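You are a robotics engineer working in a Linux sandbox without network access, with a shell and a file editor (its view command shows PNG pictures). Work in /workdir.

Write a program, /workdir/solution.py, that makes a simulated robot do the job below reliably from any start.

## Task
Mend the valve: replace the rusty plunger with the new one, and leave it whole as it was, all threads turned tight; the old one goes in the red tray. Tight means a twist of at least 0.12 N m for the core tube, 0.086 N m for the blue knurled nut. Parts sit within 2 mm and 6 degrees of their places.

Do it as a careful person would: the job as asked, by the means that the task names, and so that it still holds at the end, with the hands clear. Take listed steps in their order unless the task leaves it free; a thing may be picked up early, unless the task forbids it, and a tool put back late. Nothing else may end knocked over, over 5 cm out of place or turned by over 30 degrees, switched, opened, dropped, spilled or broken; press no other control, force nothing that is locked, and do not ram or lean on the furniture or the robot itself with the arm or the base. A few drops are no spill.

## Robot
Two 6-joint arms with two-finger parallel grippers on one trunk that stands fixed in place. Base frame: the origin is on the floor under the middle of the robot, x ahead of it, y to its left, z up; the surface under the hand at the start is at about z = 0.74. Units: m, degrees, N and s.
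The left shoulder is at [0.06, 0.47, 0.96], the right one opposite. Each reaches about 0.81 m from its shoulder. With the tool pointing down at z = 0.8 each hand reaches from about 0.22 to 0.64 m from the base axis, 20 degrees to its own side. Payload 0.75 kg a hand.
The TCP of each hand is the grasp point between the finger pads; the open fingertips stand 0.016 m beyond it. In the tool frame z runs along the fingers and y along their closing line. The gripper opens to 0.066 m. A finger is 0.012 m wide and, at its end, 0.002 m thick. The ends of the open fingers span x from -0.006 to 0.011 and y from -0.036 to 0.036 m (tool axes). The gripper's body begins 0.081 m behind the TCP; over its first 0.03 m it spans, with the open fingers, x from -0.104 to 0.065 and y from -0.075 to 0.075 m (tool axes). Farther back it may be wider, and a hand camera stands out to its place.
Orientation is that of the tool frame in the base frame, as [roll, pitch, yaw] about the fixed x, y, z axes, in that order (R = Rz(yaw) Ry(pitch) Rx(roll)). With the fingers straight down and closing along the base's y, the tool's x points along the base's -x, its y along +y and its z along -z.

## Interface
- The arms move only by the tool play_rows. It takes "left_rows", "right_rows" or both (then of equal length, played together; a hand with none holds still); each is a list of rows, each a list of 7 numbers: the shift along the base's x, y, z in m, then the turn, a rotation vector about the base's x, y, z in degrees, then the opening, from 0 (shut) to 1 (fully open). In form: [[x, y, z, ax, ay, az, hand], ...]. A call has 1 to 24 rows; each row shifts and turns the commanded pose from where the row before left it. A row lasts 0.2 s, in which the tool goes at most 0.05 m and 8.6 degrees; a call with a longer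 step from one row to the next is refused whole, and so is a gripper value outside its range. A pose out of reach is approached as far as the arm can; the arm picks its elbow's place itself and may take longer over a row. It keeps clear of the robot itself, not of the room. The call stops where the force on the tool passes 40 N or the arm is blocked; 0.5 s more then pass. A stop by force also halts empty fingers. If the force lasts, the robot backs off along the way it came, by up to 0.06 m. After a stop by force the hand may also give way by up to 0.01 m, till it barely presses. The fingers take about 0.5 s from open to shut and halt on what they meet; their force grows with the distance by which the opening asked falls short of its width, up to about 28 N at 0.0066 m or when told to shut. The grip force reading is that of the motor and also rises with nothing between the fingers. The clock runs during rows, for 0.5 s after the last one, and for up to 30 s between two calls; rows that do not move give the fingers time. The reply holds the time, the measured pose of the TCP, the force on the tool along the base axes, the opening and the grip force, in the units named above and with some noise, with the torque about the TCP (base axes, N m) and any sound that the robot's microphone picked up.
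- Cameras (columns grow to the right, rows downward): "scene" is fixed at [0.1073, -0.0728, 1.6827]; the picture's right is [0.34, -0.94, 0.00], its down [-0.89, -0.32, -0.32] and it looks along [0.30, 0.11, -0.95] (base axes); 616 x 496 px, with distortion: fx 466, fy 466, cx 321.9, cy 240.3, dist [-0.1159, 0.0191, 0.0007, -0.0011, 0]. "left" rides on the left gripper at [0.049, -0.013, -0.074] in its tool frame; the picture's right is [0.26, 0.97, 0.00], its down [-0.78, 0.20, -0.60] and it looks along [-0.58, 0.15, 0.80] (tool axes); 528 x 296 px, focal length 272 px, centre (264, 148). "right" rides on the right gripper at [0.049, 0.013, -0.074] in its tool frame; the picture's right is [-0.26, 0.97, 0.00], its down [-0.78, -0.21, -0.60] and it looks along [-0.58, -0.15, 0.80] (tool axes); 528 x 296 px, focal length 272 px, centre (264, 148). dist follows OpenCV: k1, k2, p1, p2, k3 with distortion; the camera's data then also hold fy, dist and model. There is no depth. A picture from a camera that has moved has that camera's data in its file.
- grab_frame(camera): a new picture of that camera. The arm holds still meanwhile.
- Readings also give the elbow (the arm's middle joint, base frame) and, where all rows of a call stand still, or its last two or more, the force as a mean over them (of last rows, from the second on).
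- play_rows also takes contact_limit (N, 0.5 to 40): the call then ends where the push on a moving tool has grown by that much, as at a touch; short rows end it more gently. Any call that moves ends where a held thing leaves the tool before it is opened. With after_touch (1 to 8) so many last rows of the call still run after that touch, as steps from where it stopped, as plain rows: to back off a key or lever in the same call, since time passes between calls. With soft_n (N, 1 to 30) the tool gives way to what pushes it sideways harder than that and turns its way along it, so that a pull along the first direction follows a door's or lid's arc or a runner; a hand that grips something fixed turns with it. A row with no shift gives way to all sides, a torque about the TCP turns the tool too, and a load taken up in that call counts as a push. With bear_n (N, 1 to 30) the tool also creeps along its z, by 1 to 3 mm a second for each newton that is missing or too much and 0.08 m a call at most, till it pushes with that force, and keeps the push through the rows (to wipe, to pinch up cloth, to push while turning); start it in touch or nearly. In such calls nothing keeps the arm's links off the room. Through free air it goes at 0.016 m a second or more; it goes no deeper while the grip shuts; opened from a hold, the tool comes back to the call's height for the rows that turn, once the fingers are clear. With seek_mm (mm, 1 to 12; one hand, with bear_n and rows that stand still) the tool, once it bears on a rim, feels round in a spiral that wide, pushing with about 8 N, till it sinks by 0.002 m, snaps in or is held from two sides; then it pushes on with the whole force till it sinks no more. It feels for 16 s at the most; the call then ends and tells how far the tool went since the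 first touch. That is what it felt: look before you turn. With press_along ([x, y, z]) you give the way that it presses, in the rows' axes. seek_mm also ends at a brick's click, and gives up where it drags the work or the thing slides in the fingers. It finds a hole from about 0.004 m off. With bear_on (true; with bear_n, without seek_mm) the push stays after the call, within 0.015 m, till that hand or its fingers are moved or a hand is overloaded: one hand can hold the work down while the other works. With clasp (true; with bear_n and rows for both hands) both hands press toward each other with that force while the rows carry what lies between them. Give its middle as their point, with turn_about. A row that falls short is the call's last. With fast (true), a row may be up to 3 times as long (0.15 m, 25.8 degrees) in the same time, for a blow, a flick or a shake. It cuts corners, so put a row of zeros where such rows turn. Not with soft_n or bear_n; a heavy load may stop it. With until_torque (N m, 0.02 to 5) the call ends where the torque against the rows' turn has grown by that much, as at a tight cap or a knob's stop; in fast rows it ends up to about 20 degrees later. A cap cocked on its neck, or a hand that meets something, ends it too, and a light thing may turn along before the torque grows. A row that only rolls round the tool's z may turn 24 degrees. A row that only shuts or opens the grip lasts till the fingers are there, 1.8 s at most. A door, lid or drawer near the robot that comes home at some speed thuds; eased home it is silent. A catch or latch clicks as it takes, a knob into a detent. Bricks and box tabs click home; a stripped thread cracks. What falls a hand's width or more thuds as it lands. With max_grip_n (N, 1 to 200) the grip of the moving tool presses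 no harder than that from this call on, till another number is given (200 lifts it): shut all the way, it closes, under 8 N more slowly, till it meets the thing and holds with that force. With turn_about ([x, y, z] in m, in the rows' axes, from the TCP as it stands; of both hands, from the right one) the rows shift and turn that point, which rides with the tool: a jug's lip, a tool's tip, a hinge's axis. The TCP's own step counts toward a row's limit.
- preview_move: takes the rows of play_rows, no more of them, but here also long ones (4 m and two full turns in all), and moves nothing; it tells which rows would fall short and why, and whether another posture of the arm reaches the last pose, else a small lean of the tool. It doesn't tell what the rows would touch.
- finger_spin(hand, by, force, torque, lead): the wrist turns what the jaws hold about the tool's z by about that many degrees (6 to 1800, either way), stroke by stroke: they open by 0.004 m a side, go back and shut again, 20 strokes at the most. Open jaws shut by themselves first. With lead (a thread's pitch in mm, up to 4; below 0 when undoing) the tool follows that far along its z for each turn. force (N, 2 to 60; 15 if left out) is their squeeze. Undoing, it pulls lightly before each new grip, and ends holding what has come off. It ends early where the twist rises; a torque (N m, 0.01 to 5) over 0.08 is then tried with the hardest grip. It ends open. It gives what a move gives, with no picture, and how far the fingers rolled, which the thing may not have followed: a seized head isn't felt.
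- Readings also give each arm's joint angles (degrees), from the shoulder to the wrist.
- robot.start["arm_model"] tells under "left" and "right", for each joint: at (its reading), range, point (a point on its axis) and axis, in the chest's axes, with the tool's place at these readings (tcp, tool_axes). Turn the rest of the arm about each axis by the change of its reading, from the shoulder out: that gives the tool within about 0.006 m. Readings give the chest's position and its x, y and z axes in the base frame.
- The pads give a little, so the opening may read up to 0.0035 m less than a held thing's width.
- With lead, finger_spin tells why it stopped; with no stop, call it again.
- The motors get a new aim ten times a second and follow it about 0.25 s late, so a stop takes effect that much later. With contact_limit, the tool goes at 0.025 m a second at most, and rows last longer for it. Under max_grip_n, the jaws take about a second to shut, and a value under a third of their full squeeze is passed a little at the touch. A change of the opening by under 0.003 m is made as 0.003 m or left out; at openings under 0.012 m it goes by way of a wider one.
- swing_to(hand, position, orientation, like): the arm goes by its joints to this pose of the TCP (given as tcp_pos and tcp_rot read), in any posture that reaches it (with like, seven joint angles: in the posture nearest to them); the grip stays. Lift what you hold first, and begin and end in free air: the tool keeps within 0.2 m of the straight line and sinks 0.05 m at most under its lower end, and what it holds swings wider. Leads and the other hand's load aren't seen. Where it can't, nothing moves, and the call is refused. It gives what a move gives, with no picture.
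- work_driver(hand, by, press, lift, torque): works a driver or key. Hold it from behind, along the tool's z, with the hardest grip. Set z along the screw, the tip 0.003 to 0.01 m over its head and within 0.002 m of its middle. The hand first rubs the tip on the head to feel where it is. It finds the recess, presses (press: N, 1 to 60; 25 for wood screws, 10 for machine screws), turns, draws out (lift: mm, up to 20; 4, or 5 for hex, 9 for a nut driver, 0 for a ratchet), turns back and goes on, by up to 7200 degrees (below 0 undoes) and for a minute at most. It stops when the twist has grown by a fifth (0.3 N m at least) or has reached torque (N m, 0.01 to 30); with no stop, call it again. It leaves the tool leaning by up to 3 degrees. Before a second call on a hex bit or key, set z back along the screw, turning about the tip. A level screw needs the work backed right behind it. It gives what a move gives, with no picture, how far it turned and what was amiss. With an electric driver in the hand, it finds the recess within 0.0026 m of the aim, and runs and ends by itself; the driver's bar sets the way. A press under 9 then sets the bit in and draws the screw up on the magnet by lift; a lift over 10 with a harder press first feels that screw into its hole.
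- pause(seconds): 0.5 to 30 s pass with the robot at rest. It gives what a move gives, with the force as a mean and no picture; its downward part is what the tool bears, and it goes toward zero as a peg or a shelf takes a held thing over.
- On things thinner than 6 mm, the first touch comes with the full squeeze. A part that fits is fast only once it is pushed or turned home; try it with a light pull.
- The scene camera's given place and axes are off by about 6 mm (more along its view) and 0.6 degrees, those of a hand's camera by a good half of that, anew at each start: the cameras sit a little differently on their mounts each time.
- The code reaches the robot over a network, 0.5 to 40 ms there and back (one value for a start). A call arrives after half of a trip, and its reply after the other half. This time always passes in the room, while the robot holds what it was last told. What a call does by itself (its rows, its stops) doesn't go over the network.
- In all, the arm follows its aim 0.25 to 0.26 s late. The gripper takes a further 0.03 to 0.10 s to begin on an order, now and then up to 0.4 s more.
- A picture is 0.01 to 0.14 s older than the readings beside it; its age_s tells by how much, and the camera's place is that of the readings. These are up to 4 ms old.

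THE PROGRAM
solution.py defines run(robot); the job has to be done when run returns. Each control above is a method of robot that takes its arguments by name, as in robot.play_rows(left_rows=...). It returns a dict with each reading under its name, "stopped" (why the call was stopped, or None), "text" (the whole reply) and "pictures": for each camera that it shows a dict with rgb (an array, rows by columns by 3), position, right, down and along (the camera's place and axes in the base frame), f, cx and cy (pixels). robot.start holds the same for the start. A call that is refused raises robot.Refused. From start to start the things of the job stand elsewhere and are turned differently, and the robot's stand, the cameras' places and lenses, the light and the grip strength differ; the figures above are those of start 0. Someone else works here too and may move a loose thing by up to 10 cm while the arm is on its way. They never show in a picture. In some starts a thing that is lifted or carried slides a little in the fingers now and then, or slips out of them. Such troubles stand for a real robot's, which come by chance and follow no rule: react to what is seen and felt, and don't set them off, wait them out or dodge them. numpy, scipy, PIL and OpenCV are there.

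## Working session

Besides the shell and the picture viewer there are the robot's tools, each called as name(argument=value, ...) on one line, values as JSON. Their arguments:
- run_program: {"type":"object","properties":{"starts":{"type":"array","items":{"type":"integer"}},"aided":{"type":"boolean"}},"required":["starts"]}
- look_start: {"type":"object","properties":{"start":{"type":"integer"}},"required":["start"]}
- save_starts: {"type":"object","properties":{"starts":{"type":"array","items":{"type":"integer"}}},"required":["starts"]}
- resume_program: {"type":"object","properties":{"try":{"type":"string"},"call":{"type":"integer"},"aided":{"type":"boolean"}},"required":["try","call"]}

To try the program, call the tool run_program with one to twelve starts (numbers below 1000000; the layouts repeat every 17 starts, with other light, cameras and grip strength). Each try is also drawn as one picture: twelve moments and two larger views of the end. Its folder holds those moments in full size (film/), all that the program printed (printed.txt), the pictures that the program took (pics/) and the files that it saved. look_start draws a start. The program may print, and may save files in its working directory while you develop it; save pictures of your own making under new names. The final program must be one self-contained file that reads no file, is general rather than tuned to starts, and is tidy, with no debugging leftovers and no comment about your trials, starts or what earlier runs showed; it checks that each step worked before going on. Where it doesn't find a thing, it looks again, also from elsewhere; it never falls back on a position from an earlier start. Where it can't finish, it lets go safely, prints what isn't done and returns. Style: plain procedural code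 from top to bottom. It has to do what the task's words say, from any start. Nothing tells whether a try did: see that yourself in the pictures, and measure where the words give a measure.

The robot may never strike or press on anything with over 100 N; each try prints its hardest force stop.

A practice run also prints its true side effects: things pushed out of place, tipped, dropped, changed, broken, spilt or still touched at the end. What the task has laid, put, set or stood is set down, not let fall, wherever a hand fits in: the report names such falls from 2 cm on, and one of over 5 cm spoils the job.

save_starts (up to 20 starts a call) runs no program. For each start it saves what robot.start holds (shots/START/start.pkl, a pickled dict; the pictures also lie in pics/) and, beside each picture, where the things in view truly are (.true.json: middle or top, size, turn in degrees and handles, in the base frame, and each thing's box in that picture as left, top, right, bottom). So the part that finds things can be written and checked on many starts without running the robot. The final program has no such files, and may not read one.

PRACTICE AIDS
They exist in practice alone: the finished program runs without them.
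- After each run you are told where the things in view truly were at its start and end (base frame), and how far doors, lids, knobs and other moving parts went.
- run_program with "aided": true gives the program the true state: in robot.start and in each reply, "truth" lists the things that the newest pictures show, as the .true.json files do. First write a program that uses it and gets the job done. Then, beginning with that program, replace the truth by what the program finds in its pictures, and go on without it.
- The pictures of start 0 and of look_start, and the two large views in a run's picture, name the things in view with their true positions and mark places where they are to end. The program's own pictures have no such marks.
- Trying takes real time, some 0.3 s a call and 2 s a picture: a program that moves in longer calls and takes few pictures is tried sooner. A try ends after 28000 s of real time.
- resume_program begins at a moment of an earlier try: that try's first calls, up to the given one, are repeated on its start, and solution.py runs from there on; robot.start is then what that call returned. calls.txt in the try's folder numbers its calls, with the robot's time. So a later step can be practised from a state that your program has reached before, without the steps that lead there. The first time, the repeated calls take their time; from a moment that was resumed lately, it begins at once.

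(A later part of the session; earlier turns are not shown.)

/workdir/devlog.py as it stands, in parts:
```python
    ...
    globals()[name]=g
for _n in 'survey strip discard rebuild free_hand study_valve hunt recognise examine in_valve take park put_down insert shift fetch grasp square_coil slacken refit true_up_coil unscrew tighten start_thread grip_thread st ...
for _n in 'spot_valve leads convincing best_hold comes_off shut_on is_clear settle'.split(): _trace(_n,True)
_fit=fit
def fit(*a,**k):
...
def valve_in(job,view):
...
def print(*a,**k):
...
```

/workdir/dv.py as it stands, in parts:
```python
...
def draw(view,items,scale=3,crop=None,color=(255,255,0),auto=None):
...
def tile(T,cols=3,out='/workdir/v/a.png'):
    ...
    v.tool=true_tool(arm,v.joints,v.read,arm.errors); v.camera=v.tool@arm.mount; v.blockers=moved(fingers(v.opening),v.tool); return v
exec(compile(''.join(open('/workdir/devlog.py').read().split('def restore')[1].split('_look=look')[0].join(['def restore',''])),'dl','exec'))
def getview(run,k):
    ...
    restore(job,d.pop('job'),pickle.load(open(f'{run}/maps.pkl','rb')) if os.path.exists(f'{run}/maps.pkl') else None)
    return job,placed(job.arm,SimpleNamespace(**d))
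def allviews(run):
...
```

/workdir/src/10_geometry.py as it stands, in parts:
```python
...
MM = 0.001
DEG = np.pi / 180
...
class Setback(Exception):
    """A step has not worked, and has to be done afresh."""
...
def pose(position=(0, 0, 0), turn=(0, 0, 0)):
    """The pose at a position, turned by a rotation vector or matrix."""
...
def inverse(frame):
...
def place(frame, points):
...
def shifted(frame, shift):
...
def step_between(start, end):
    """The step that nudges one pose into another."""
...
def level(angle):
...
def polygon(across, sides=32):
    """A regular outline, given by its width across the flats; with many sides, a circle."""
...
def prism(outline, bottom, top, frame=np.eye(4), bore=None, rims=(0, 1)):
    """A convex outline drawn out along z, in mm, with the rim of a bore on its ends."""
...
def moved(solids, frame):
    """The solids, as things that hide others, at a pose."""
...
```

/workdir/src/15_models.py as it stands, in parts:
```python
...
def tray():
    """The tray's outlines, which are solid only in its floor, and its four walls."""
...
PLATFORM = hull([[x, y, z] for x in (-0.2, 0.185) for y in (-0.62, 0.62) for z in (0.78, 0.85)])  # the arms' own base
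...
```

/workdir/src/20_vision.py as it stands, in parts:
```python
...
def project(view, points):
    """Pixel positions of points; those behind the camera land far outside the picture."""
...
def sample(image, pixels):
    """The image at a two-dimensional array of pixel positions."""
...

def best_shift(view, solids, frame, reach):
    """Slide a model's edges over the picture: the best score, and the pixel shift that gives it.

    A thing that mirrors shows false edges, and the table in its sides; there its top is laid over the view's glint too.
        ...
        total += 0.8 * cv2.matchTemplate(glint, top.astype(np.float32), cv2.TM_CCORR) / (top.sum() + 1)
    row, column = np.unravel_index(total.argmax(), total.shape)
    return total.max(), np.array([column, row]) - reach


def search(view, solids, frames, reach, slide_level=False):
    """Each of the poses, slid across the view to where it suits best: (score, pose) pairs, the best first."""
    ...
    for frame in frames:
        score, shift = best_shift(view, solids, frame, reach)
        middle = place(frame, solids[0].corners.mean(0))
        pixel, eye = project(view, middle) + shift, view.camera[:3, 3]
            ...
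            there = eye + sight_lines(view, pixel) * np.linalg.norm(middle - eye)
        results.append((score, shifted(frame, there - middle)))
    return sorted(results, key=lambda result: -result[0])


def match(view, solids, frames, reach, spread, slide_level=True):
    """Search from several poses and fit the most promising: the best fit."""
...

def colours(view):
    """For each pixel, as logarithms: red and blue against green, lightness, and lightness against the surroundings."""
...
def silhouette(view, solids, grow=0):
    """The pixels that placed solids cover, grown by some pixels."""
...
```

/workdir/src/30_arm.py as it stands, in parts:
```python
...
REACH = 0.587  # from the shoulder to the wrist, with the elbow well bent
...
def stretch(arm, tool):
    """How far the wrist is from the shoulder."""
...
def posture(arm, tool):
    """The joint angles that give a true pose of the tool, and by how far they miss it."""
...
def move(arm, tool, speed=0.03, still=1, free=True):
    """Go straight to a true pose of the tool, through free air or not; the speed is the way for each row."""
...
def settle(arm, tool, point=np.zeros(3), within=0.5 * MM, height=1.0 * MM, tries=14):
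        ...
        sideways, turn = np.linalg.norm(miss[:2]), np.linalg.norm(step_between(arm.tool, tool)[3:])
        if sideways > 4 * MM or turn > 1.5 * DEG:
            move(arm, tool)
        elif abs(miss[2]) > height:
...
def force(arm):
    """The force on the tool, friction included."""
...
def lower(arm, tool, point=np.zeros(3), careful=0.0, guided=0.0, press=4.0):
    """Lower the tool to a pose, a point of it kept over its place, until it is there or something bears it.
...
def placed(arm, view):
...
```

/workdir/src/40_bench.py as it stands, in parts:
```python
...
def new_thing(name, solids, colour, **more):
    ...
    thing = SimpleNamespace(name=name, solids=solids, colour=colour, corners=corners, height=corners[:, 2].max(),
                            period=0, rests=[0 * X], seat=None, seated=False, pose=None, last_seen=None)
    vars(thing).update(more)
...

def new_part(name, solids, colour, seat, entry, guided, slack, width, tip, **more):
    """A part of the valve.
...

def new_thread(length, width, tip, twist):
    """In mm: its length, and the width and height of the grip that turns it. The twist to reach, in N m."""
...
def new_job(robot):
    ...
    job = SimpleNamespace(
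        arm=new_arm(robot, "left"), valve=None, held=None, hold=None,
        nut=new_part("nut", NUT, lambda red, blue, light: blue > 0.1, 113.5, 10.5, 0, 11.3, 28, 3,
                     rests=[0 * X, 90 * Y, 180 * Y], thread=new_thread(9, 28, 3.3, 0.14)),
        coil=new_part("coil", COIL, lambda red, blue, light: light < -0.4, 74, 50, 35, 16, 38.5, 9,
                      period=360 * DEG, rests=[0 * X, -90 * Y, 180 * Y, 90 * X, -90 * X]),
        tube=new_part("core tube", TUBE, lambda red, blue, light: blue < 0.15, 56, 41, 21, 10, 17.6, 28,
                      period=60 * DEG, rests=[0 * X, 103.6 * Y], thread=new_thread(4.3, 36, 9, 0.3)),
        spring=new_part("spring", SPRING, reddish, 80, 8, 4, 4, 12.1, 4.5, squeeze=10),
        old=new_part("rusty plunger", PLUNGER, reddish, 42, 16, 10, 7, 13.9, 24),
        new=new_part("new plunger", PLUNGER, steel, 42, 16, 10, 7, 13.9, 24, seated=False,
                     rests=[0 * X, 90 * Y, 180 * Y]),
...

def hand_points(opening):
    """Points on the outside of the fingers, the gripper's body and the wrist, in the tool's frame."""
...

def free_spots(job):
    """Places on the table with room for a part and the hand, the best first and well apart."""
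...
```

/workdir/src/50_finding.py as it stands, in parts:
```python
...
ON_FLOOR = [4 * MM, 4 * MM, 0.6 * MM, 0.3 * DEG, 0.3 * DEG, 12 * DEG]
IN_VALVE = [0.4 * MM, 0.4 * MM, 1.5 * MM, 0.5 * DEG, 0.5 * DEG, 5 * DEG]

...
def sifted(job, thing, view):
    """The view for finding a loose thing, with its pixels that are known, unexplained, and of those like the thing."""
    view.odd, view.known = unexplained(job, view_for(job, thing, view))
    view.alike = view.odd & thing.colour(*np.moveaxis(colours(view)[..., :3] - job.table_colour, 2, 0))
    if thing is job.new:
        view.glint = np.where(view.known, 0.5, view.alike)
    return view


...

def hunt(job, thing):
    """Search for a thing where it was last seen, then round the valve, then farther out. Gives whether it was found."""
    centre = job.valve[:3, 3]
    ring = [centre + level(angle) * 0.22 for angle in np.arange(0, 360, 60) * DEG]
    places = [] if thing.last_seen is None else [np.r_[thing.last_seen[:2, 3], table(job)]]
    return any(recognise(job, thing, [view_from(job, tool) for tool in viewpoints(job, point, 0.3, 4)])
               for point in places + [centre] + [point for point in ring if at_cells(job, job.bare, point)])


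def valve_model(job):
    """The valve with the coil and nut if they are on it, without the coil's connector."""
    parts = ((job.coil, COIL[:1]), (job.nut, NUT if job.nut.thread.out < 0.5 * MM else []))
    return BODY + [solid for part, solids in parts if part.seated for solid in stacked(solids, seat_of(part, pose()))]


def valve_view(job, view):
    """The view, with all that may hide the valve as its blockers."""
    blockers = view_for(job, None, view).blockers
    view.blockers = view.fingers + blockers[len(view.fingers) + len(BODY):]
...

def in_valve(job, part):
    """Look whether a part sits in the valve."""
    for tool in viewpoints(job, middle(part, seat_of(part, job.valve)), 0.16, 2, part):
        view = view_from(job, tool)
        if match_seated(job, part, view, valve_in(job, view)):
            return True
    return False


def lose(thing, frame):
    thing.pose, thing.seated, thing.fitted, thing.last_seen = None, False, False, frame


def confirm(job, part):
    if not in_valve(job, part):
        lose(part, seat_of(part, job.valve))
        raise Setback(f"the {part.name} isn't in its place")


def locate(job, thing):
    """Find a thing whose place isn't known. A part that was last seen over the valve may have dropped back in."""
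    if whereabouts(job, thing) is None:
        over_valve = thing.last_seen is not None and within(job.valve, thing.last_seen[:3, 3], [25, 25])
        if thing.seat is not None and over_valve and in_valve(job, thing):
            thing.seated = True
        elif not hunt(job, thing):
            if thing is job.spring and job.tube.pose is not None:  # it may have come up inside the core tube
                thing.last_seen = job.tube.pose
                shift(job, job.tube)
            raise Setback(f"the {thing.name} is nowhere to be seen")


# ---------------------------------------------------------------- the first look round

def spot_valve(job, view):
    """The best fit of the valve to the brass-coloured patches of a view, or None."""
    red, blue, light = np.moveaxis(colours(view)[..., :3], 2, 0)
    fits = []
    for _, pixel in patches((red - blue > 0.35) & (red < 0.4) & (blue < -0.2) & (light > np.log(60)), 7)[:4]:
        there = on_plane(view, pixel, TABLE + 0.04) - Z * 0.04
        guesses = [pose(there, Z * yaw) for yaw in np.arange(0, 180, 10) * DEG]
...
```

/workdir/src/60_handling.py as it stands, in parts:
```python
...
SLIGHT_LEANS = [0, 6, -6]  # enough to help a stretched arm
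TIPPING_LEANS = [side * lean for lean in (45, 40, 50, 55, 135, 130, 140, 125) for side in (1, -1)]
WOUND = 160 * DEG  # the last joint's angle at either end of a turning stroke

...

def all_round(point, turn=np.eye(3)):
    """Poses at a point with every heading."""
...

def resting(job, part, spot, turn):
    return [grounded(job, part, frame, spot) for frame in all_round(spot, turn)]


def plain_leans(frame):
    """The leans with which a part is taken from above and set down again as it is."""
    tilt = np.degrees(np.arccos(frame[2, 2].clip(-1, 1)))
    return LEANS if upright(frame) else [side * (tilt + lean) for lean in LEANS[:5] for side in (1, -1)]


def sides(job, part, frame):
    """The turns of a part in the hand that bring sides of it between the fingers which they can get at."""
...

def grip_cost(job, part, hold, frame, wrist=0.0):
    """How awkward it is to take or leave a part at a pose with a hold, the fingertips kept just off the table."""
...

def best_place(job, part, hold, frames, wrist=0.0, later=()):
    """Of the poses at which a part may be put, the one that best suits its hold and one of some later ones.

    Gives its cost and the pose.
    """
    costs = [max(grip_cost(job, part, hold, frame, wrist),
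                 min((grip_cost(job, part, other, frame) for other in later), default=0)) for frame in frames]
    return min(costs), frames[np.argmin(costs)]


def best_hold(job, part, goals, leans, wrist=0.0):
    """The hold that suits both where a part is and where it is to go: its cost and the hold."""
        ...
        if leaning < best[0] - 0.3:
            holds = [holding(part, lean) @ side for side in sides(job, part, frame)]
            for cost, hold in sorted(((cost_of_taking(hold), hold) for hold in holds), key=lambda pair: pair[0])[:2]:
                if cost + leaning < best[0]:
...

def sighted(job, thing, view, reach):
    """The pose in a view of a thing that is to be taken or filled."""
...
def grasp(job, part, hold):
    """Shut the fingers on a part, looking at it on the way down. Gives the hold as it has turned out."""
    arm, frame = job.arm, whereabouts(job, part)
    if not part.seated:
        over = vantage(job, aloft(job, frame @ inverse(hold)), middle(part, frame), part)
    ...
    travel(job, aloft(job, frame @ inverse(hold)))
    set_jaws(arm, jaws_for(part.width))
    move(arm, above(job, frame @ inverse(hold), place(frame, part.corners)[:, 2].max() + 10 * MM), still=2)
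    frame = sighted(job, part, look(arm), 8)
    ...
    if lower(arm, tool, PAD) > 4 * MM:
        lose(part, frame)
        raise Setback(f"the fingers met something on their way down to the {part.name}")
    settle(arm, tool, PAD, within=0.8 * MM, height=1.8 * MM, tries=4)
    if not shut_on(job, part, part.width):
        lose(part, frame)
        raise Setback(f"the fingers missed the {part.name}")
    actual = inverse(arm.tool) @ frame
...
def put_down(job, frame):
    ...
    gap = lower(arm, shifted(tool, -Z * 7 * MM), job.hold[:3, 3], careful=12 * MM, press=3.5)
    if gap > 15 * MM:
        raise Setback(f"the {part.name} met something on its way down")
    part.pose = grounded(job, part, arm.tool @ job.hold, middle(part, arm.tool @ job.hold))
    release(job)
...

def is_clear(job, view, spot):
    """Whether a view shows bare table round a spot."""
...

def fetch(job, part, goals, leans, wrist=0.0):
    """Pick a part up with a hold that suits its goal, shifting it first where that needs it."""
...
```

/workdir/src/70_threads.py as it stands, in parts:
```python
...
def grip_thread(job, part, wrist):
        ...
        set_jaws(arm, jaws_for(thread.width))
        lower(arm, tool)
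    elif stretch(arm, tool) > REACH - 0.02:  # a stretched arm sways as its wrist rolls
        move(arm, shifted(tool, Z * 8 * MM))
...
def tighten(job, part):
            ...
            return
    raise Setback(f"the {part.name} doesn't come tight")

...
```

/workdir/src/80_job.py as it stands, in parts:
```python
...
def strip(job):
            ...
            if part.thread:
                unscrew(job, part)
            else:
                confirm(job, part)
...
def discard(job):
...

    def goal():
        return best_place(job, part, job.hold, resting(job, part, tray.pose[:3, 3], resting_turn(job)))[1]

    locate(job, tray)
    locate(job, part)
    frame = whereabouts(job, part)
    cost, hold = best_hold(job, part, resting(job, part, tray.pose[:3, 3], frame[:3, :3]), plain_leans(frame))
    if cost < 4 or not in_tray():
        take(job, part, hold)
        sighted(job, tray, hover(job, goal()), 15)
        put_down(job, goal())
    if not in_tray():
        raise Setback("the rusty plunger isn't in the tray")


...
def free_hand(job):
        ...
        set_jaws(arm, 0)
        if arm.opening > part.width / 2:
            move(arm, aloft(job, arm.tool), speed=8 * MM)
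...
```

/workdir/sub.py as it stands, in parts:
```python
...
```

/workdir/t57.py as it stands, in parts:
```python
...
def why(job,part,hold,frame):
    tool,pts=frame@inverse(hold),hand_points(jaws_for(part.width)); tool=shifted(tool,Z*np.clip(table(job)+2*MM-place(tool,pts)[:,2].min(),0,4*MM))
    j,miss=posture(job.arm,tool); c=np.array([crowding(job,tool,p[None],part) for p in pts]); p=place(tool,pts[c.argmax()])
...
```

```bash
cd /workdir && cp -r src src_046 && cat > e.py <<'E'
from sub import *
# hand model
cut('40','def hand_points(opening):','def free_spots','''def box_points(*spans):
    """Points about 12 mm apart throughout a box that is given by its spans in mm."""
    steps = [np.linspace(low, high, round((high - low) / 12) + 1) for low, high in spans]
    return np.stack(np.meshgrid(*steps), -1).reshape(-1, 3) * MM


HAND = np.r_[box_points((-24, 30), (-76, 76), (-100, -73)),  # the fingers' rail
             box_points((-105, -35), (-25, 25), (-135, -92)),  # the block behind it
             box_points((40, 65), (-24, 0), (-92, -72)),  # the camera
             [[*corner * MM, z * MM] for corner in polygon(90, 12) for z in range(-230, -140, 20)]]  # the wrist


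def hand_points(opening):
    """Points of the fingers, the gripper's body and the wrist, in the tool's frame."""
    points = [[x, side * (opening / 2 / MM + y), 16 - up] for side in (1, -1) for up in (0, 6, 14, 25, 38, 52, 70)
              for x in (-1.4 - 0.35 * up, 3.6, 8.6 + 0.25 * up) for y in (0, 2 + 0.4 * up)]
    return np.r_[np.array(points) * MM, HAND]


def crowding(job, tool, local, but=None):
    """How badly points of the hand lack room at a pose: 0 with ample room, 1 where one touches something.

    Whatever isn't bare table is taken as a hill that rises steeply from its edge.
    """
    points, wanted = place(tool, local), 4 * MM + 0.18 * (16 * MM - local[:, 2]).clip(0, 0.1)
    height = points[:, 2] - table(job)
    hill = np.maximum(np.maximum(height - 0.02, 0) / 2.5 - at_cells(job, job.into_clutter, points), height - 0.3)
    room = np.minimum(distance_to(standing_about(job, but) + [PLATFORM], points), hill)
    return max(np.max(1 - np.minimum(room, 2 * height) / wanted), 0)


def awkwardness(job, tool, local, but=None, wrist=0.0):
    """The cost of a pose of the hand; over 4 it is out of the question. `wrist` is the last joint's preferred angle."""
    arm = job.arm
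    joints, miss = posture(arm, tool)
    to_limits = np.minimum(joints - arm.limits[:, 0], arm.limits[:, 1] - joints)[[0, 1, 3, 4, 5]].min()
    snags = sum(np.linalg.norm(step_between(snag, tool) * np.repeat([1, 0.04], 3)) < 0.015 for snag in job.snags)
    return (7 * crowding(job, tool, local, but) ** 2 + 200 * (max(stretch(arm, tool) - REACH, 0) + miss) + 3 * snags
            + 20 * max(10 * DEG - to_limits, 0) + 8 * max(30 * DEG - joints[4], 0) + 0.3 * abs(joints[5] - wrist))


''')
sub('40','valve=None, held=None, hold=None,','valve=None, held=None, hold=None,\n        snags=[],  # poses that the hand has failed to get to')
E
python e.py; cat > t61.py <<'E'
from t57 import *
import time
job,v=getview('046_start59',117); job.snags=[]; part=job.spring
frame=pose([.2728,.2272,.7396],-Z*np.pi/2); print(why(job,part,job.hold,frame), len(hand_points(.02)))
t=time.time()
for _ in range(50): grip_cost(job,part,job.hold,frame)
print((time.time()-t)/50)
tool=frame@inverse(job.hold); P=hand_points(.02)
t=time.time()
for _ in range(50): crowding(job,tool,P,part)
print((time.time()-t)/50)
t=time.time()
for _ in range(50): posture(job.arm,tool)
print((time.time()-t)/50)
t=time.time()
for _ in range(50): standing_about(job,part)
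print((time.time()-t)/50)
E
python t61.py
```

```text
5.7 [q [ 23.  28. 145. 106.  42.   9.] miss 0 str 239 crowd 0.90 at [-10. -29. -73.] h61 cl-140] 556
0.003428807258605957
0.001803426742553711
0.0014564800262451172
0.0002382516860961914
```

```bash
cd /workdir && cat > e.py <<'E'
from sub import *
cut('40','def box_points','def crowding','''def box_points(*spans):
    """Points at most 13 mm apart throughout a box that is given by its spans in mm."""
    steps = [np.linspace(low, high, int(np.ceil((high - low) / 13)) + 1) for low, high in spans]
    return np.stack(np.meshgrid(*steps), -1).reshape(-1, 3) * MM


FINGER = np.concatenate([box_points((max(-1.4 - 0.35 * up, -24), min(8.6 + 0.25 * up, 28)), (0, min(2 + 0.4 * up, 25)),
                                    (16 - up, 16 - up)) for up in (0, 6, 14, 24, 34, 44, 54, 65, 77)])
GRIPPER = np.r_[box_points((-24, 28), (-76, 76), (-99, -73)),  # the fingers' rail
                box_points((-105, -40), (-25, 25), (-131, -92)),  # the block behind it
                box_points((40, 65), (-24, 0), (-92, -72)),  # the camera
                [[*corner * MM, z * MM] for corner in polygon(90, 12) for z in range(-230, -140, 20)]]  # the wrist


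def hand_points(opening):
    """Points of the fingers, the gripper's body and the wrist, in the tool's frame."""
    left = FINGER + Y * opening / 2
    return np.r_[left, left * [1, -1, 1], GRIPPER]


''')
# widths come from the model
cut('40','def new_part','def new_thread','''def new_part(name, solids, colour, seat, entry, guided, slack, tip, **more):
    """A part of the valve.

    In mm: the height of its seat; how far above that it first meets the valve, from where a bore guides it, and from
    where it finds its own way; and how high up the fingertips take it.
    """
    usual = dict(seat=pose(Z * seat * MM), entry=entry * MM, guided=guided * MM, slack=slack * MM, tip=tip * MM,
                 rests=[0 * X, 90 * Y], squeeze=200, thread=None, spin=0.0, seated=True, fitted=False)
    return new_thing(name, solids, colour, **{**usual, **more})


''')
sub('40','113.5, 10.5, 0, 11.3, 28, 3,','113.5, 10.5, 0, 11.3, 3,')
sub('40','74, 50, 35, 16, 38.5, 9,','74, 50, 35, 16, 9,')
sub('40','56, 41, 21, 10, 17.6, 28,','56, 41, 21, 10, 28,')
sub('40','80, 8, 4, 4, 12.1, 4.5,','80, 8, 4, 4, 4.5,')
sub('40','reddish, 42, 16, 10, 7, 13.9, 24)','reddish, 42, 16, 10, 7, 24)')
sub('40','steel, 42, 16, 10, 7, 13.9, 24,','steel, 42, 16, 10, 7, 24,')
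sub('40','seat=None, seated=False, pose=None, last_seen=None)','seat=None, seated=False, perched=False, pose=None,\n                            last_seen=None)')

sub('60','''def all_round(''','''def span(job, part, hold):
    """How wide a part is between the fingers with a hold. The core tube is held by its barrel."""
    return np.ptp(place(hold, part.solids[0].corners if part is job.tube else part.corners)[:, 1])


def all_round(''')
sub('60','for lean in LEANS[:5] for side in (1, -1)]','for lean in LEANS[:7] for side in (1, -1)]')
sub('60','''def grip_cost(''','''def crosswise(job, part, frame):
    """The turns of a part in the hand, at right angles to the usual ones, for one that rests alongside something."""
    quarter = pose(Z * (part.tip + 6 * MM), (Z if abs(frame[2, 2]) > 0.9 else X) * np.pi / 2)
    return [quarter @ pose(-Z * part.height / 2) @ side for side in sides(job, part, frame)]


def grip_cost(''')
sub('60','hand_points(jaws_for(part.width))','hand_points(jaws_for(span(job, part, hold)))')
sub('60','def best_hold(job, part, goals, leans, wrist=0.0):','def best_hold(job, part, goals, leans, wrist=0.0, turns=sides):')
sub('60','for side in sides(job, part, frame)]\n            for cost','for side in turns(job, part, frame)]\n            for cost')
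sub('60','''def sighted(job''','''def plain_hold(job, part, spot):
    """The best hold for taking a part to a spot the way up that it is: its cost and the hold."""
    frame = whereabouts(job, part)
    goals = resting(job, part, spot, frame[:3, :3])
    usual = best_hold(job, part, goals, plain_leans(frame))
    if usual[0] < 3 or part is job.tube or part.seated or part.perched or upright(frame) and part is not job.coil:
        return usual
    return min(usual, best_hold(job, part, goals, plain_leans(frame), turns=crosswise), key=lambda pair: pair[0])


def sighted(job''')
sub('60','''    arm, frame = job.arm, whereabouts(job, part)
    if not part.seated:''','''    arm, frame, width = job.arm, whereabouts(job, part), span(job, part, hold)
    if not part.seated:''')
sub('60','    set_jaws(arm, jaws_for(part.width))\n    move(arm, above','    set_jaws(arm, jaws_for(width))\n    move(arm, above')
sub('60','''        lose(part, frame)
        raise Setback(f"the fingers met something''','''        lose(part, frame)
        job.snags.append(tool)
        raise Setback(f"the fingers met something''')
sub('60','''    if not shut_on(job, part, part.width):
        lose(part, frame)
''','''    if not shut_on(job, part, width):
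        lose(part, frame)
        job.snags.append(tool)
''')
sub('60','''    if gap > 15 * MM:
''','''    if gap > 15 * MM:
        job.snags.append(tool)
''')
sub('80','if arm.opening > part.width / 2:','if arm.opening > 6 * MM:')
sub('70','''        lower(arm, tool)
''','''        if lower(arm, tool) > 5 * MM:
            lose(part, frame)
            raise Setback(f"the fingers met something on their way down to the {part.name}")
''')
sub('70','''    raise Setback(f"the {part.name} doesn't come tight")''','''    unscrew(job, part)
    raise Setback(f"the {part.name} doesn't come tight")''')
sub('30','''        if sideways > 4 * MM or turn > 1.5 * DEG:
            move(arm, tool)''','''        if np.linalg.norm(force(arm)) > 22:
            break
        if sideways > 4 * MM or turn > 1.5 * DEG:
            move(arm, tool)''')
E
python e.py; grep -n 'width' src/[4-8]* | grep -v 'thread.width'; sed -i 's/hand_points(jaws_for(part.width))/hand_points(jaws_for(span(job,part,hold)))/' t57.py; python t61.py
```

```text
src/40_bench.py:31:def new_thread(length, width, tip, twist):
src/40_bench.py:32:    """In mm: its length, and the width and height of the grip that turns it. The twist to reach, in N m."""
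src/40_bench.py:33:    return SimpleNamespace(length=length * MM, width=width * MM, tip=tip * MM, twist=twist, out=0.0, idle=[0.08])
src/60_handling.py:16:def jaws_for(width):
src/60_handling.py:17:    return min(width * 1.25 + 9 * MM, FULL_OPENING)
src/60_handling.py:114:def shut_on(job, part, width):
src/60_handling.py:115:    """Shut the jaws, and give whether they hold something of a width."""
src/60_handling.py:118:    return width - 3.2 * MM < job.arm.opening < width + 1.5 * MM
src/60_handling.py:136:    arm, frame, width = job.arm, whereabouts(job, part), span(job, part, hold)
src/60_handling.py:141:    set_jaws(arm, jaws_for(width))
src/60_handling.py:151:    if not shut_on(job, part, width):
9.5 [q [ 23.  28. 145. 106.  42.   9.] miss 0 str 239 crowd 1.16 at [-24. -37. -49.] h34 cl-146] 584
0.0032409000396728515
0.0017745018005371094
0.0013547420501708984
0.00021657943725585937
```

```bash
cd /workdir && cat > e.py <<'E'
from sub import *
sub('60','''TIPPING_LEANS = [side * lean for lean in (45, 40, 50, 55, 135, 130, 140, 125) for side in (1, -1)]
''','')
cut('60','def plain_leans','def sides','''def tilt_of(frame):
    return np.degrees(np.arccos(frame[2, 2].clip(-1, 1)))


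def plain_leans(frame):
    """The leans with which a part is taken from above and set down again as it is."""
    return LEANS if upright(frame) else [side * (tilt_of(frame) + lean) for lean in LEANS[:7] for side in (1, -1)]


def tipping_leans(frame, changes=(0, -5, 5, -10, 10)):
    """The leans with which a part is taken to be set down a quarter turn nearer upright.

    Near the table, the hand can lean by some 40 degrees toward its block and by 50 toward its camera.
    """
    return [lean + change for change in changes for lean in (tilt_of(frame) - 40, 50 - tilt_of(frame))]


''')
cut('60','def best_place','def best_hold','''def best_place(job, part, hold, frames, wrist=0.0, later=()):
    """Of the poses at which a part may be put, the one that best suits its hold and one of some later ones.

    Gives its cost and the pose.
    """
    costs = [grip_cost(job, part, hold, frame, wrist)
             + 0.6 * min(min((grip_cost(job, part, other, frame) for other in later), default=0), 7) for frame in frames]
    return min(costs), frames[np.argmin(costs)]


''')
cut('60','def plain_hold','def sighted','''def plain_hold(job, part, spots):
    """The best hold for taking a part to one of some spots, the way up that it is: its cost and the hold."""
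    frame = whereabouts(job, part)
    goals = resting(job, part, spots, frame[:3, :3])
    usual = best_hold(job, part, goals, plain_leans(frame))
    if usual[0] < 3 or part is job.tube or part.perched or upright(frame) and part is not job.coil:
        return usual
    return min(usual, best_hold(job, part, goals, plain_leans(frame), turns=crosswise), key=lambda pair: pair[0])


def tipping_hold(job, part, spots):
    """The best hold for tipping a part a step toward upright at one of some spots: its cost and the hold.

    Where several poses of the part look the same, it is given the one that suits best.
    """
    flipped, options = part.pose[2, 2] < -0.9, []
    if flipped and not part.period:
        part.pose = best_place(job, part, holding(part, 140 * DEG), all_round(part.pose[:3, 3], part.pose[:3, :3]))[1]
    goals = resting(job, part, spots, part.rests[1] * DEG * (flipped or abs(part.pose[2, 1]) > 0.9))
    for frame in either_way(part, part.pose) if part is job.spring else [part.pose]:
        part.pose = frame
        options.append((*best_hold(job, part, goals, tipping_leans(frame)), frame))
    cost, hold, part.pose = min(options, key=lambda option: option[0])
    return cost, hold


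''')
sub('60','''def resting(job, part, spot, turn):
    return [grounded(job, part, frame, spot) for frame in all_round(spot, turn)]''','''def resting(job, part, spots, turn):
    return [grounded(job, part, frame, spot) for spot in spots for frame in all_round(spot, turn)]''')
cut('60','def is_clear','def fetch','''def is_clear(job, frame):
    """Carry the held part over a pose, and look whether the table round it is bare."""
    view = view_for(job, None, hover(job, frame))
    disc = silhouette(view, moved([prism(polygon(56), 0, 1)], pose([*middle(job.held, frame)[:2], table(job)])))
    return unexplained(job, view)[0][disc].sum() < 0.08 * disc.sum()


def placings(job, spots, for_good=False):
    """Poses for the held part at some spots, as near upright as its hold allows and handy to take again; best first."""
    part, choices = job.held, [(np.inf, None)]
    for order, rest in enumerate(part.rests):
        turn = pose(turn=rest * DEG)
        if upright(turn):
            later = [holding(part, 0) @ pose(turn=Z * np.arctan2(*job.hold[1, :2]) * (part is not job.coil))]
        else:
            later = [holding(part, lean * DEG) @ side for lean in tipping_leans(turn, [0])
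                     for side in sides(job, part, turn)]
        for rank, spot in enumerate(spots if choices[0][0] > 4 * order else []):
            cost, frame = best_place(job, part, job.hold, resting(job, part, [spot], rest * DEG),
                                     later=[] if for_good else later)
            choices.append((cost + 0.15 * rank + 4 * order, frame))
        choices.sort(key=lambda choice: choice[0])
    return [frame for cost, frame in choices if cost < choices[0][0] + 2.5]


def park(job):
    """Set the held part down on a free spot."""
    frames = placings(job, free_spots(job))
    put_down(job, next((frame for frame in frames if is_clear(job, frame)), frames[0]))


def shift(job, part):
    """Move a part that is awkward to take to a free spot, or a neighbour that hems it in.

    A part that isn't upright is tipped a step toward that, if there is room.
    """
    spots = free_spots(job)
    cost, hold = (np.inf, None) if upright(part.pose) else tipping_hold(job, part, spots)
    if cost > 4.5:
        cost, hold = plain_hold(job, part, spots[:3])
    if cost > 4.5:
        neighbours = [other for other in (job.nut, job.coil, job.tube, job.spring, job.new)
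                      if other.pose is not None and not other.seated
                      and 0 < np.linalg.norm(middle(other, other.pose) - middle(part, part.pose)) < 0.06]
        options = [(cost, hold, part)] + [(*plain_hold(job, other, spots[:3]), other) for other in neighbours]
        cost, hold, part = min(options, key=lambda option: option[0])
    take(job, part, hold)
    park(job)
    if not examine(job, part, middle(part, part.pose)):
        lose(part, part.pose)
        raise Setback(f"the {part.name} hasn't stayed where it was put")


''')
cut('80','    def goal():','    if not in_tray():\n        raise','''    def goal():
        return placings(job, [tray.pose[:3, 3]], for_good=True)[0]

    locate(job, tray)
    locate(job, part)
    cost, hold = plain_hold(job, part, [tray.pose[:3, 3]])
    if cost > 6 and not part.seated and not in_tray():
        shift(job, part)
        cost, hold = plain_hold(job, part, [tray.pose[:3, 3]])
    if cost < 6 or not in_tray():
        take(job, part, hold)
        sighted(job, tray, hover(job, goal()), 15)
        put_down(job, goal())
''')
# perched
sub('50','''    view.odd, view.known = unexplained(job, view_for(job, thing, view))
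    view.alike = view.odd & thing.colour(*np.moveaxis(colours(view)[..., :3] - job.table_colour, 2, 0))
    if thing is job.new:''','''    view.odd, view.known = unexplained(job, view_for(job, thing, view))
    coloured = thing.colour(*np.moveaxis(colours(view)[..., :3] - job.table_colour, 2, 0))
    view.alike = view.odd & coloured
    if thing.perched:  # against the valve, its colour is all there is to go by
        view.odd, view.known, view.alike = np.zeros_like(coloured), silhouette(view, view.fingers, 6), coloured
    elif thing is job.new:''')
cut('50','def hunt(','def valve_model','''def hunt(job, thing):
    """Search for a thing where it was last seen, round the valve and on it, then farther out.

    Gives whether it was found.
    """
    def found_round(points):
        return any(recognise(job, thing, [view_from(job, tool) for tool in viewpoints(job, point, 0.3, 4)])
                   for point in points)

    centre = job.valve[:3, 3]
    ring = [centre + level(angle) * 0.22 for angle in np.arange(0, 360, 60) * DEG]
    places = [] if thing.last_seen is None else [np.r_[thing.last_seen[:2, 3], table(job)]]
    return (found_round(places + [centre])
            or bool(places) and thing.seat is not None and (in_valve(job, thing) or on_valve(job, thing))
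            or found_round(point for point in ring if at_cells(job, job.bare, point)))


''')
cut('50','def in_valve(','# -----','''def in_valve(job, part):
    """Look whether a part sits in the valve."""
    for tool in viewpoints(job, middle(part, seat_of(part, job.valve)), 0.16, 2, part):
        view = view_from(job, tool)
        if match_seated(job, part, view, valve_in(job, view)):
            part.seated = True
            return True
    return False


def perch(job, part, views, top):
    """The pose, level or aslant, at which the views seem to show a part near the valve's top."""
    turns = [pose(turn=Z * yaw * DEG) @ pose(turn=Y * tilt * DEG)
             for tilt in (15, 40, 68, 90, 112) for yaw in range(0, 360, 20)]
    guesses = [shifted(turn, top - middle(part, turn)) for turn in turns]
    fits = [fit(views, part.solids, guess, PERCHED, 6)
            for view in views for _, guess in search(view, part.solids, guesses, 40, True)[:4]]
    best = max(fits, key=lambda found: found.score * stands_out(part, found.pose, views))
    found = max((fit(views, part.solids, guess, PERCHED, 3) for guess in either_way(part, best.pose)),
                key=lambda found: found.score)
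    found.merit = found.score * stands_out(part, found.pose, views)
    return found


def on_valve(job, part):
    """Look whether a part has come to rest on top of the valve."""
    top = job.valve[:3, 3] + Z * (121 if job.coil.seated else 69) * MM
    part.perched = True
    views = [sifted(job, part, view_from(job, tool)) for tool in viewpoints(job, top, 0.18, 3)]
    found = perch(job, part, views, top)
    part.perched = found.score > 0.4 and found.merit > 0.2
    if part.perched:
        part.pose = part.last_seen = found.pose
    return part.perched


def lose(thing, frame):
    thing.pose, thing.seated, thing.perched, thing.fitted, thing.last_seen = None, False, False, False, frame


def confirm(job, part):
    if not in_valve(job, part):
        lose(part, seat_of(part, job.valve))
        raise Setback(f"the {part.name} isn't in its place")


def locate(job, thing):
    """Find a thing whose place isn't known. A part that was last seen over the valve may have dropped back in."""
    if whereabouts(job, thing) is None:
        over_valve = thing.last_seen is not None and within(job.valve, thing.last_seen[:3, 3], [40, 40])
        if not (thing.seat is not None and over_valve and in_valve(job, thing) or hunt(job, thing)):
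            if thing is job.spring and job.tube.pose is not None:  # it may have come up inside the core tube
                thing.last_seen = job.tube.pose
                shift(job, job.tube)
            raise Setback(f"the {thing.name} is nowhere to be seen")


''')
sub('50','IN_VALVE = [','PERCHED = [4 * MM] * 3 + [12 * DEG] * 3\nIN_VALVE = [')
sub('devlog.py',"recognise examine in_valve take","recognise examine in_valve on_valve take")
sub('devlog.py',"'spot_valve leads convincing","'spot_valve leads perch convincing")
sub('dv.py',"    return job,placed(","    job.snags=getattr(job,'snags',[])\n    return job,placed(")
E
python e.py; cat > t62.py <<'E'
from t57 import *
import time
T=[]
for run,ks in (('046_start55',(54,55,56,57)),('046_start55',(58,59,60,61)),('046_start64',(41,42,43,44)),('046_start64',(45,46,47,48))):
    V=[getview(run,k) for k in ks]; job=V[0][0]; part=job.old; part.perched=True; views=[sifted(job,part,v) for _,v in V]
    t=time.time(); f=perch(job,part,views,job.valve[:3,3]+Z*.069); print(run,'%.2f %.2f'%(f.score,f.merit),middle(part,f.pose)*1e3,f.pose[:3,:3].T,tilt_of(f.pose),'%.1fs'%(time.time()-t))
    T+=[draw(v,[(part.solids,f.pose)],scale=4,auto=(300,300)) for v in views]
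    part.pose=f.pose; c,h=plain_hold(job,part,[job.tray.pose[:3,3]]); print(c,why(job,part,h,f.pose),(f.pose@inverse(h))[:3,2])
tile(T,4)
E
python t62.py
```

```text
046_start55 0.55 0.50 [418.2  209.71 807.04] [[-0.48  0.23 -0.85]
 [-0.41 -0.91 -0.02]
 [-0.78  0.34  0.53]] 58.09830834557453 2.0s
0.8950065298118766 0.8 [q [ 39.  20. 115. -13.  27.  26.] miss 0 str 374 crowd 0.19 at [  9. -15.  16.] h65 cl-116] [ 0.32 -0.12 -0.94]
046_start55 0.52 0.48 [421.84 207.3  807.83] [[-0.43  0.08 -0.9 ]
 [ 0.39  0.92 -0.1 ]
 [ 0.81 -0.39 -0.43]] 115.40571286038352 2.0s
29.69943877131923 27.3 [q [ 35.  22. 112.   4.  25.  10.] miss 0 str 384 crowd 1.95 at [ 9. 15. 16.] h58 cl-141] [ 0.27 -0.22 -0.94]
046_start64 0.56 0.53 [371.78 157.89 807.85] [[-0.24  0.15 -0.96]
 [-0.64 -0.77  0.04]
 [-0.73  0.63  0.28]] 73.68505193037215 1.9s
0.38172487788775017 0.4 [q [44. 28. 98.  3. 54.  2.] miss 0 str 441 crowd 0.23 at [-1. 15. 16.] h65 cl-163] [-0.02 -0.03 -1.  ]
046_start64 0.29 0.20 [384.19 147.16 804.9 ] [[-0.52 -0.82 -0.25]
 [ 0.85 -0.51 -0.09]
 [-0.05 -0.26  0.96]] 15.323116632013555 2.0s
1.5928504101616832 0.6 [q [ 47.  34.  87.  -4.  63. -57.] miss 0 str 478 crowd 0.21 at [-1. 15. 16.] h65 cl-135] [-0.   0.1 -1. ]
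```

View /workdir/v/a.png

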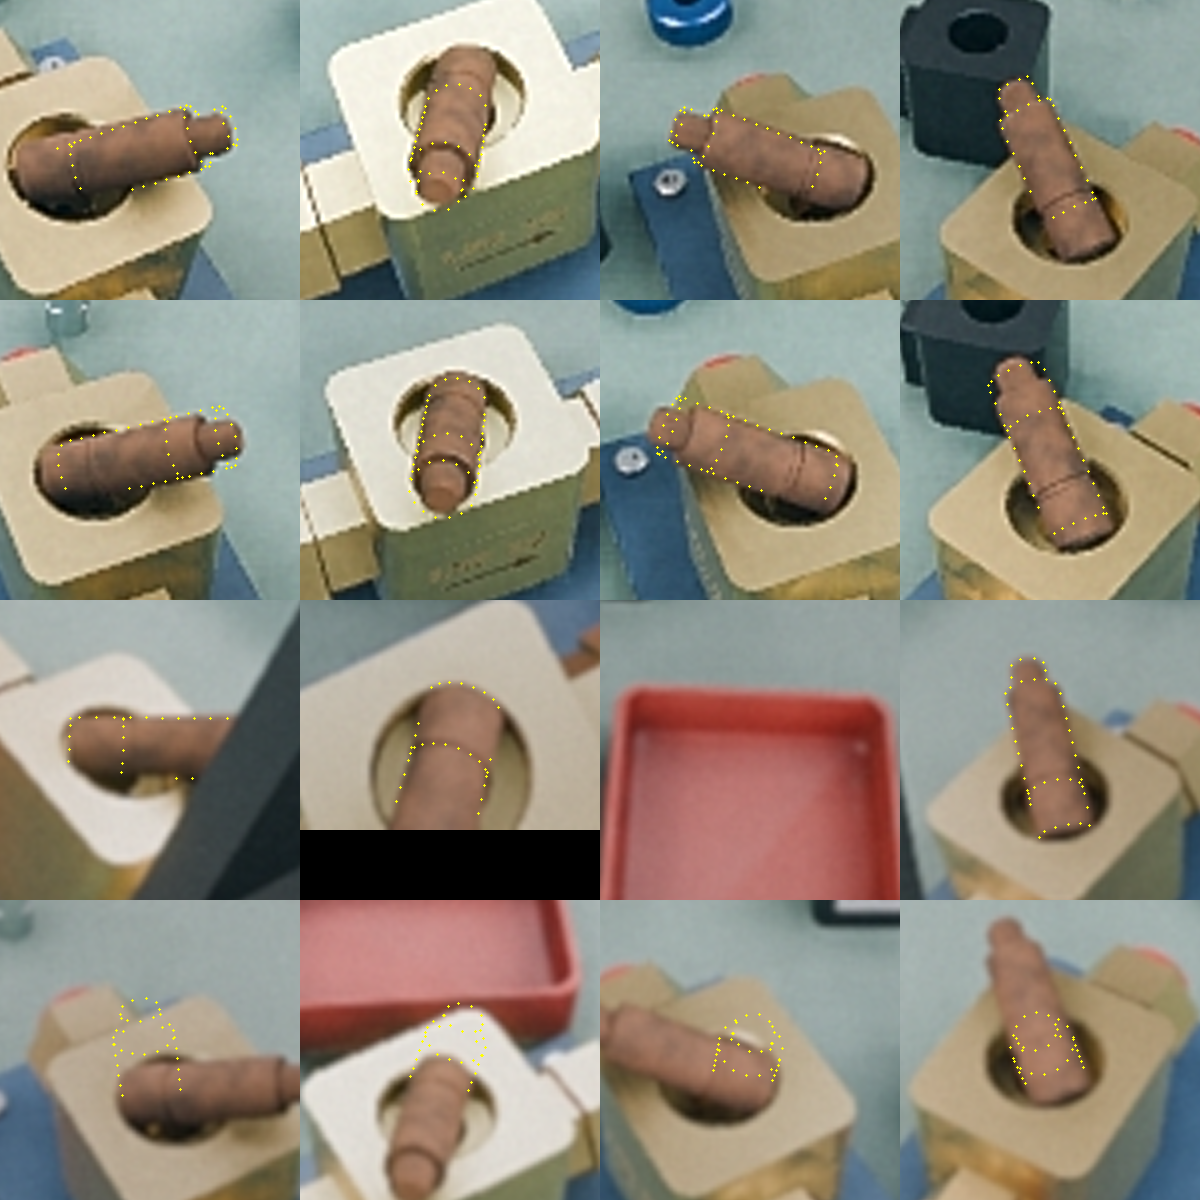

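```bash
cd /workdir && cat > e.py <<'E'
from sub import *
sub('50','''        view.odd, view.known, view.alike = np.zeros_like(coloured), silhouette(view, view.fingers, 6), coloured
''','''        view.odd, view.known, view.alike = np.zeros_like(coloured), silhouette(view, view.fingers, 6), coloured
        valve_view(job, view)
''')
sub('50','''    best = max(fits, key=lambda found: found.score * stands_out(part, found.pose, views))
    found = max((fit(views, part.solids, guess, PERCHED, 3) for guess in either_way(part, best.pose)),
                key=lambda found: found.score)
''','''    best = max(fits, key=lambda found: found.score * stands_out(part, found.pose, views)).pose
    upended = best @ pose(Z * part.height, Y * np.pi)
    found = max((fit(views, part.solids, guess @ pose(Z * slide * MM), PERCHED, 3)
                 for guess in (best, upended) for slide in (-5, 0, 5)), key=lambda found: found.score)
''')
sub('50','40, True)[:4]]','40, True)[:5]]')
E
python e.py; python t62.py | grep -v '^ \['
```

```text
046_start55 0.43 0.39 [424.01 205.23 808.08] [[ 0.14 -0.25 -0.96]
20.034254692525234 19.7 [q [ 32.  21. 114.  19.  27. -23.] miss 0 str 378 crowd 1.65 at [ 9. 15. 16.] h59 cl-145] [ 0.2  -0.3  -0.93]
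046_start55 0.68 0.63 [419.38 208.53 808.83] [[ 0.39 -0.1   0.91]
0.9699374161821088 1.0 [q [ 36.  19. 116.   0.  25.  12.] miss 0 str 371 crowd 0.15 at [ 9. 15. 16.] h65 cl-148] [ 0.28 -0.21 -0.94]
046_start64 0.56 0.53 [371.56 158.03 808.16] [[-0.19  0.13 -0.97]
0.28978787686605234 0.3 [q [44. 28. 98.  2. 54.  2.] miss 0 str 441 crowd 0.20 at [-1. 15. 16.] h65 cl-163] [-0.02 -0.02 -1.  ]
046_start64 0.33 0.25 [380.13 150.93 806.01] [[-0.49 -0.85 -0.21]
0.6607880440983236 0.4 [q [ 51.  33.  90. -13.  62. -63.] miss 0 str 469 crowd 0.07 at [ -1. -15.  16.] h66 cl-155] [ 0.11  0.18 -0.98]
```

View /workdir/v/a.png

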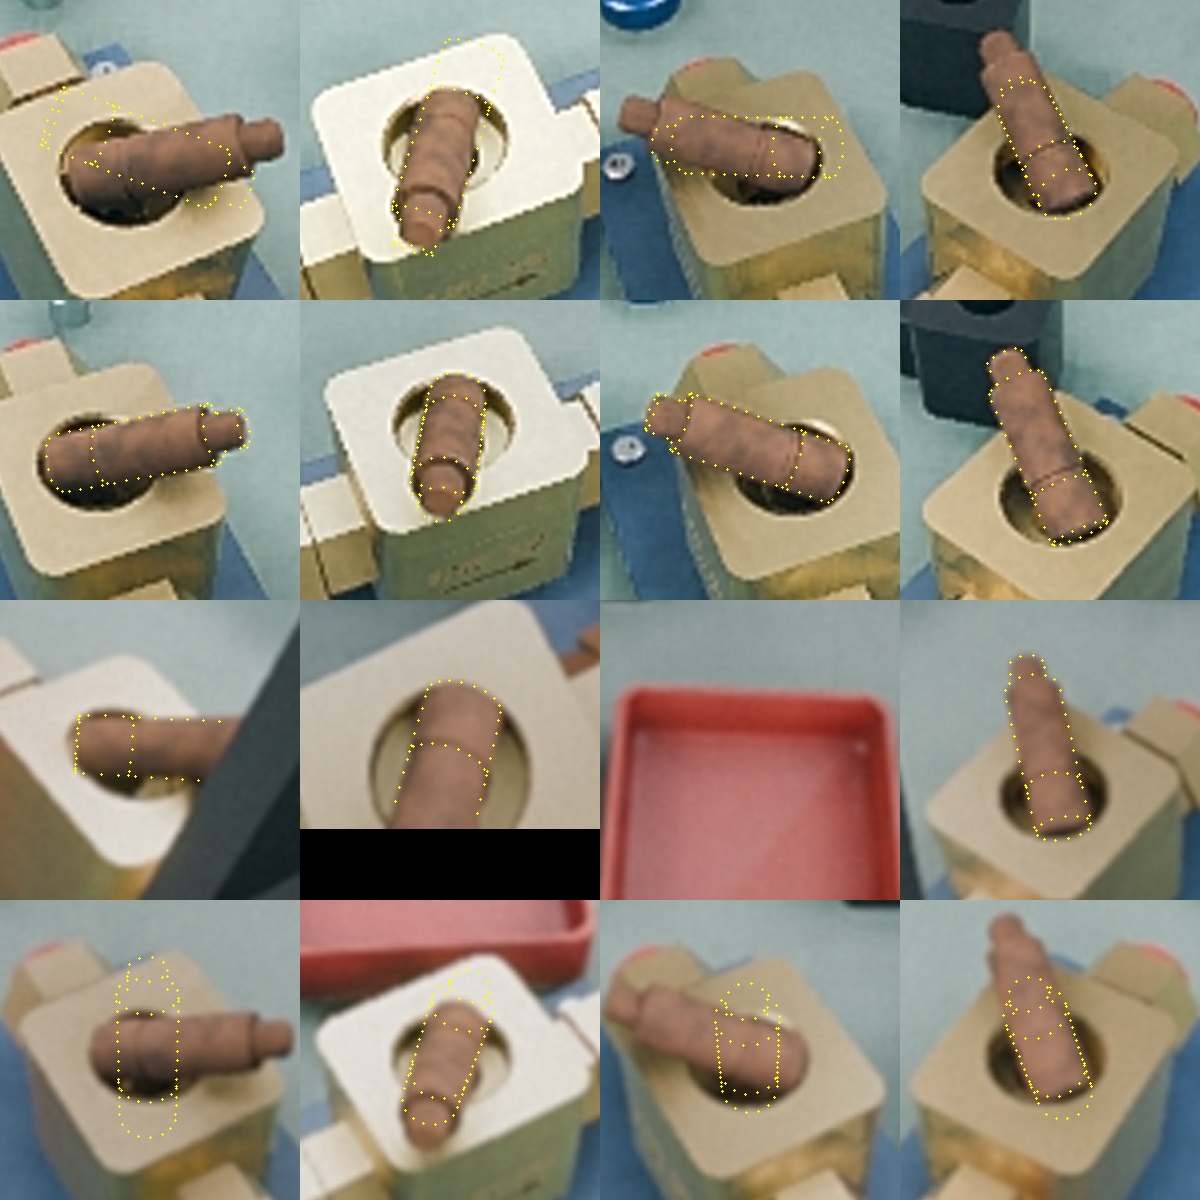

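```bash
cd /workdir && cat > e.py <<'E'
from sub import *
sub('20','''def best_shift(view, solids, frame, reach):
    """Slide a model's edges over the picture: the best score, and the pixel shift that gives it.
''','''def shift_scores(view, solids, frame, reach):
    """Slide a model's edges over the picture by up to some pixels each way: the score of each shift.
''')
sub('20','''    row, column = np.unravel_index(total.argmax(), total.shape)
    return total.max(), np.array([column, row]) - reach
''','''    return total
''')
sub('20','''        score, shift = best_shift(view, solids, frame, reach)
''','''        scores = shift_scores(view, solids, frame, reach)
        shift = np.array(np.unravel_index(scores.argmax(), scores.shape))[::-1] - reach
''')
sub('20','results.append((score, shifted(','results.append((scores.max(), shifted(')
sub('20','''def match(view''','''def search_jointly(views, solids, frames, offsets, reach=50):
    """Each of the poses, shifted by the offset that best suits all views: (score, pose) pairs, the best first."""
    results = []
    for frame in frames:
        middle = place(frame, solids[0].corners.mean(0))
        scores = sum(sample(shift_scores(view, solids, frame, reach),
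                            project(view, middle + offsets[None]) - project(view, middle) + reach) for view in views)
        results.append((scores.max(), shifted(frame, offsets[scores.argmax()])))
    return sorted(results, key=lambda result: -result[0])


def match(view''')
cut('50','def perch(','def on_valve','''def perch(part, views, top):
    """The pose, level or aslant, at which the views seem to show a part near the valve's top."""
    turns = [pose(turn=Z * yaw * DEG) @ pose(turn=Y * tilt * DEG)
             for tilt in (15, 40, 68, 90, 112) for yaw in range(0, 360, 15)]
    guesses = search_jointly(views, part.solids, [shifted(turn, top - middle(part, turn)) for turn in turns],
                             box_points((-26, 26), (-26, 26), (-3, 15), spacing=1.5))
    fits = [fit(views, part.solids, guess, PERCHED) for _, guess in guesses[:10]]
    for found in fits:
        found.merit = found.score * stands_out(part, found.pose, views)
    return max(fits, key=lambda found: found.merit + found.score)


''')
sub('50','perch(job, part, views, top)','perch(part, views, top)')
sub('40','''def box_points(*spans):
    """Points at most 13 mm apart throughout a box that is given by its spans in mm."""
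    steps = [np.linspace(low, high, int(np.ceil((high - low) / 13)) + 1) for low, high in spans]''','''def box_points(*spans, spacing=13):
    """Points throughout a box. Its spans and their spacing are in mm."""
    steps = [np.linspace(low, high, int(np.ceil((high - low) / spacing)) + 1) for low, high in spans]''')
E
python e.py; sed -i 's/perch(job,part/perch(part/' t62.py; python t62.py | grep -v '^ \['
```

```text
046_start55 0.62 0.57 [418.98 208.8  808.6 ] [[-0.32  0.2  -0.92]
0.6652222619893238 0.6 [q [ 39.  20. 115. -13.  27.  22.] miss 0 str 374 crowd 0.09 at [  9. -15.  16.] h66 cl-116] [ 0.32 -0.13 -0.94]
046_start55 0.68 0.63 [419.39 208.63 808.6 ] [[-0.39  0.11 -0.91]
1.0648456504686614 1.0 [q [ 36.  19. 116.  -1.  25.  13.] miss 0 str 371 crowd 0.19 at [ 9. 15. 16.] h65 cl-148] [ 0.28 -0.2  -0.94]
046_start64 0.55 0.51 [371.63 157.98 808.08] [[-0.22  0.16 -0.96]
0.14693365948407883 0.1 [q [44. 28. 98.  2. 54.  3.] miss 0 str 441 crowd 0.14 at [-1. 15. 16.] h65 cl-163] [-0.01 -0.02 -1.  ]
046_start64 0.53 0.50 [372.33 157.48 808.85] [[-0.2   0.28 -0.94]
0.060261771647232516 0.0 [q [47. 28. 97. -5. 55.  8.] miss 0 str 444 crowd 0.02 at [ -1. -15.  16.] h66 cl-146] [ 0.05  0.06 -1.  ]
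```

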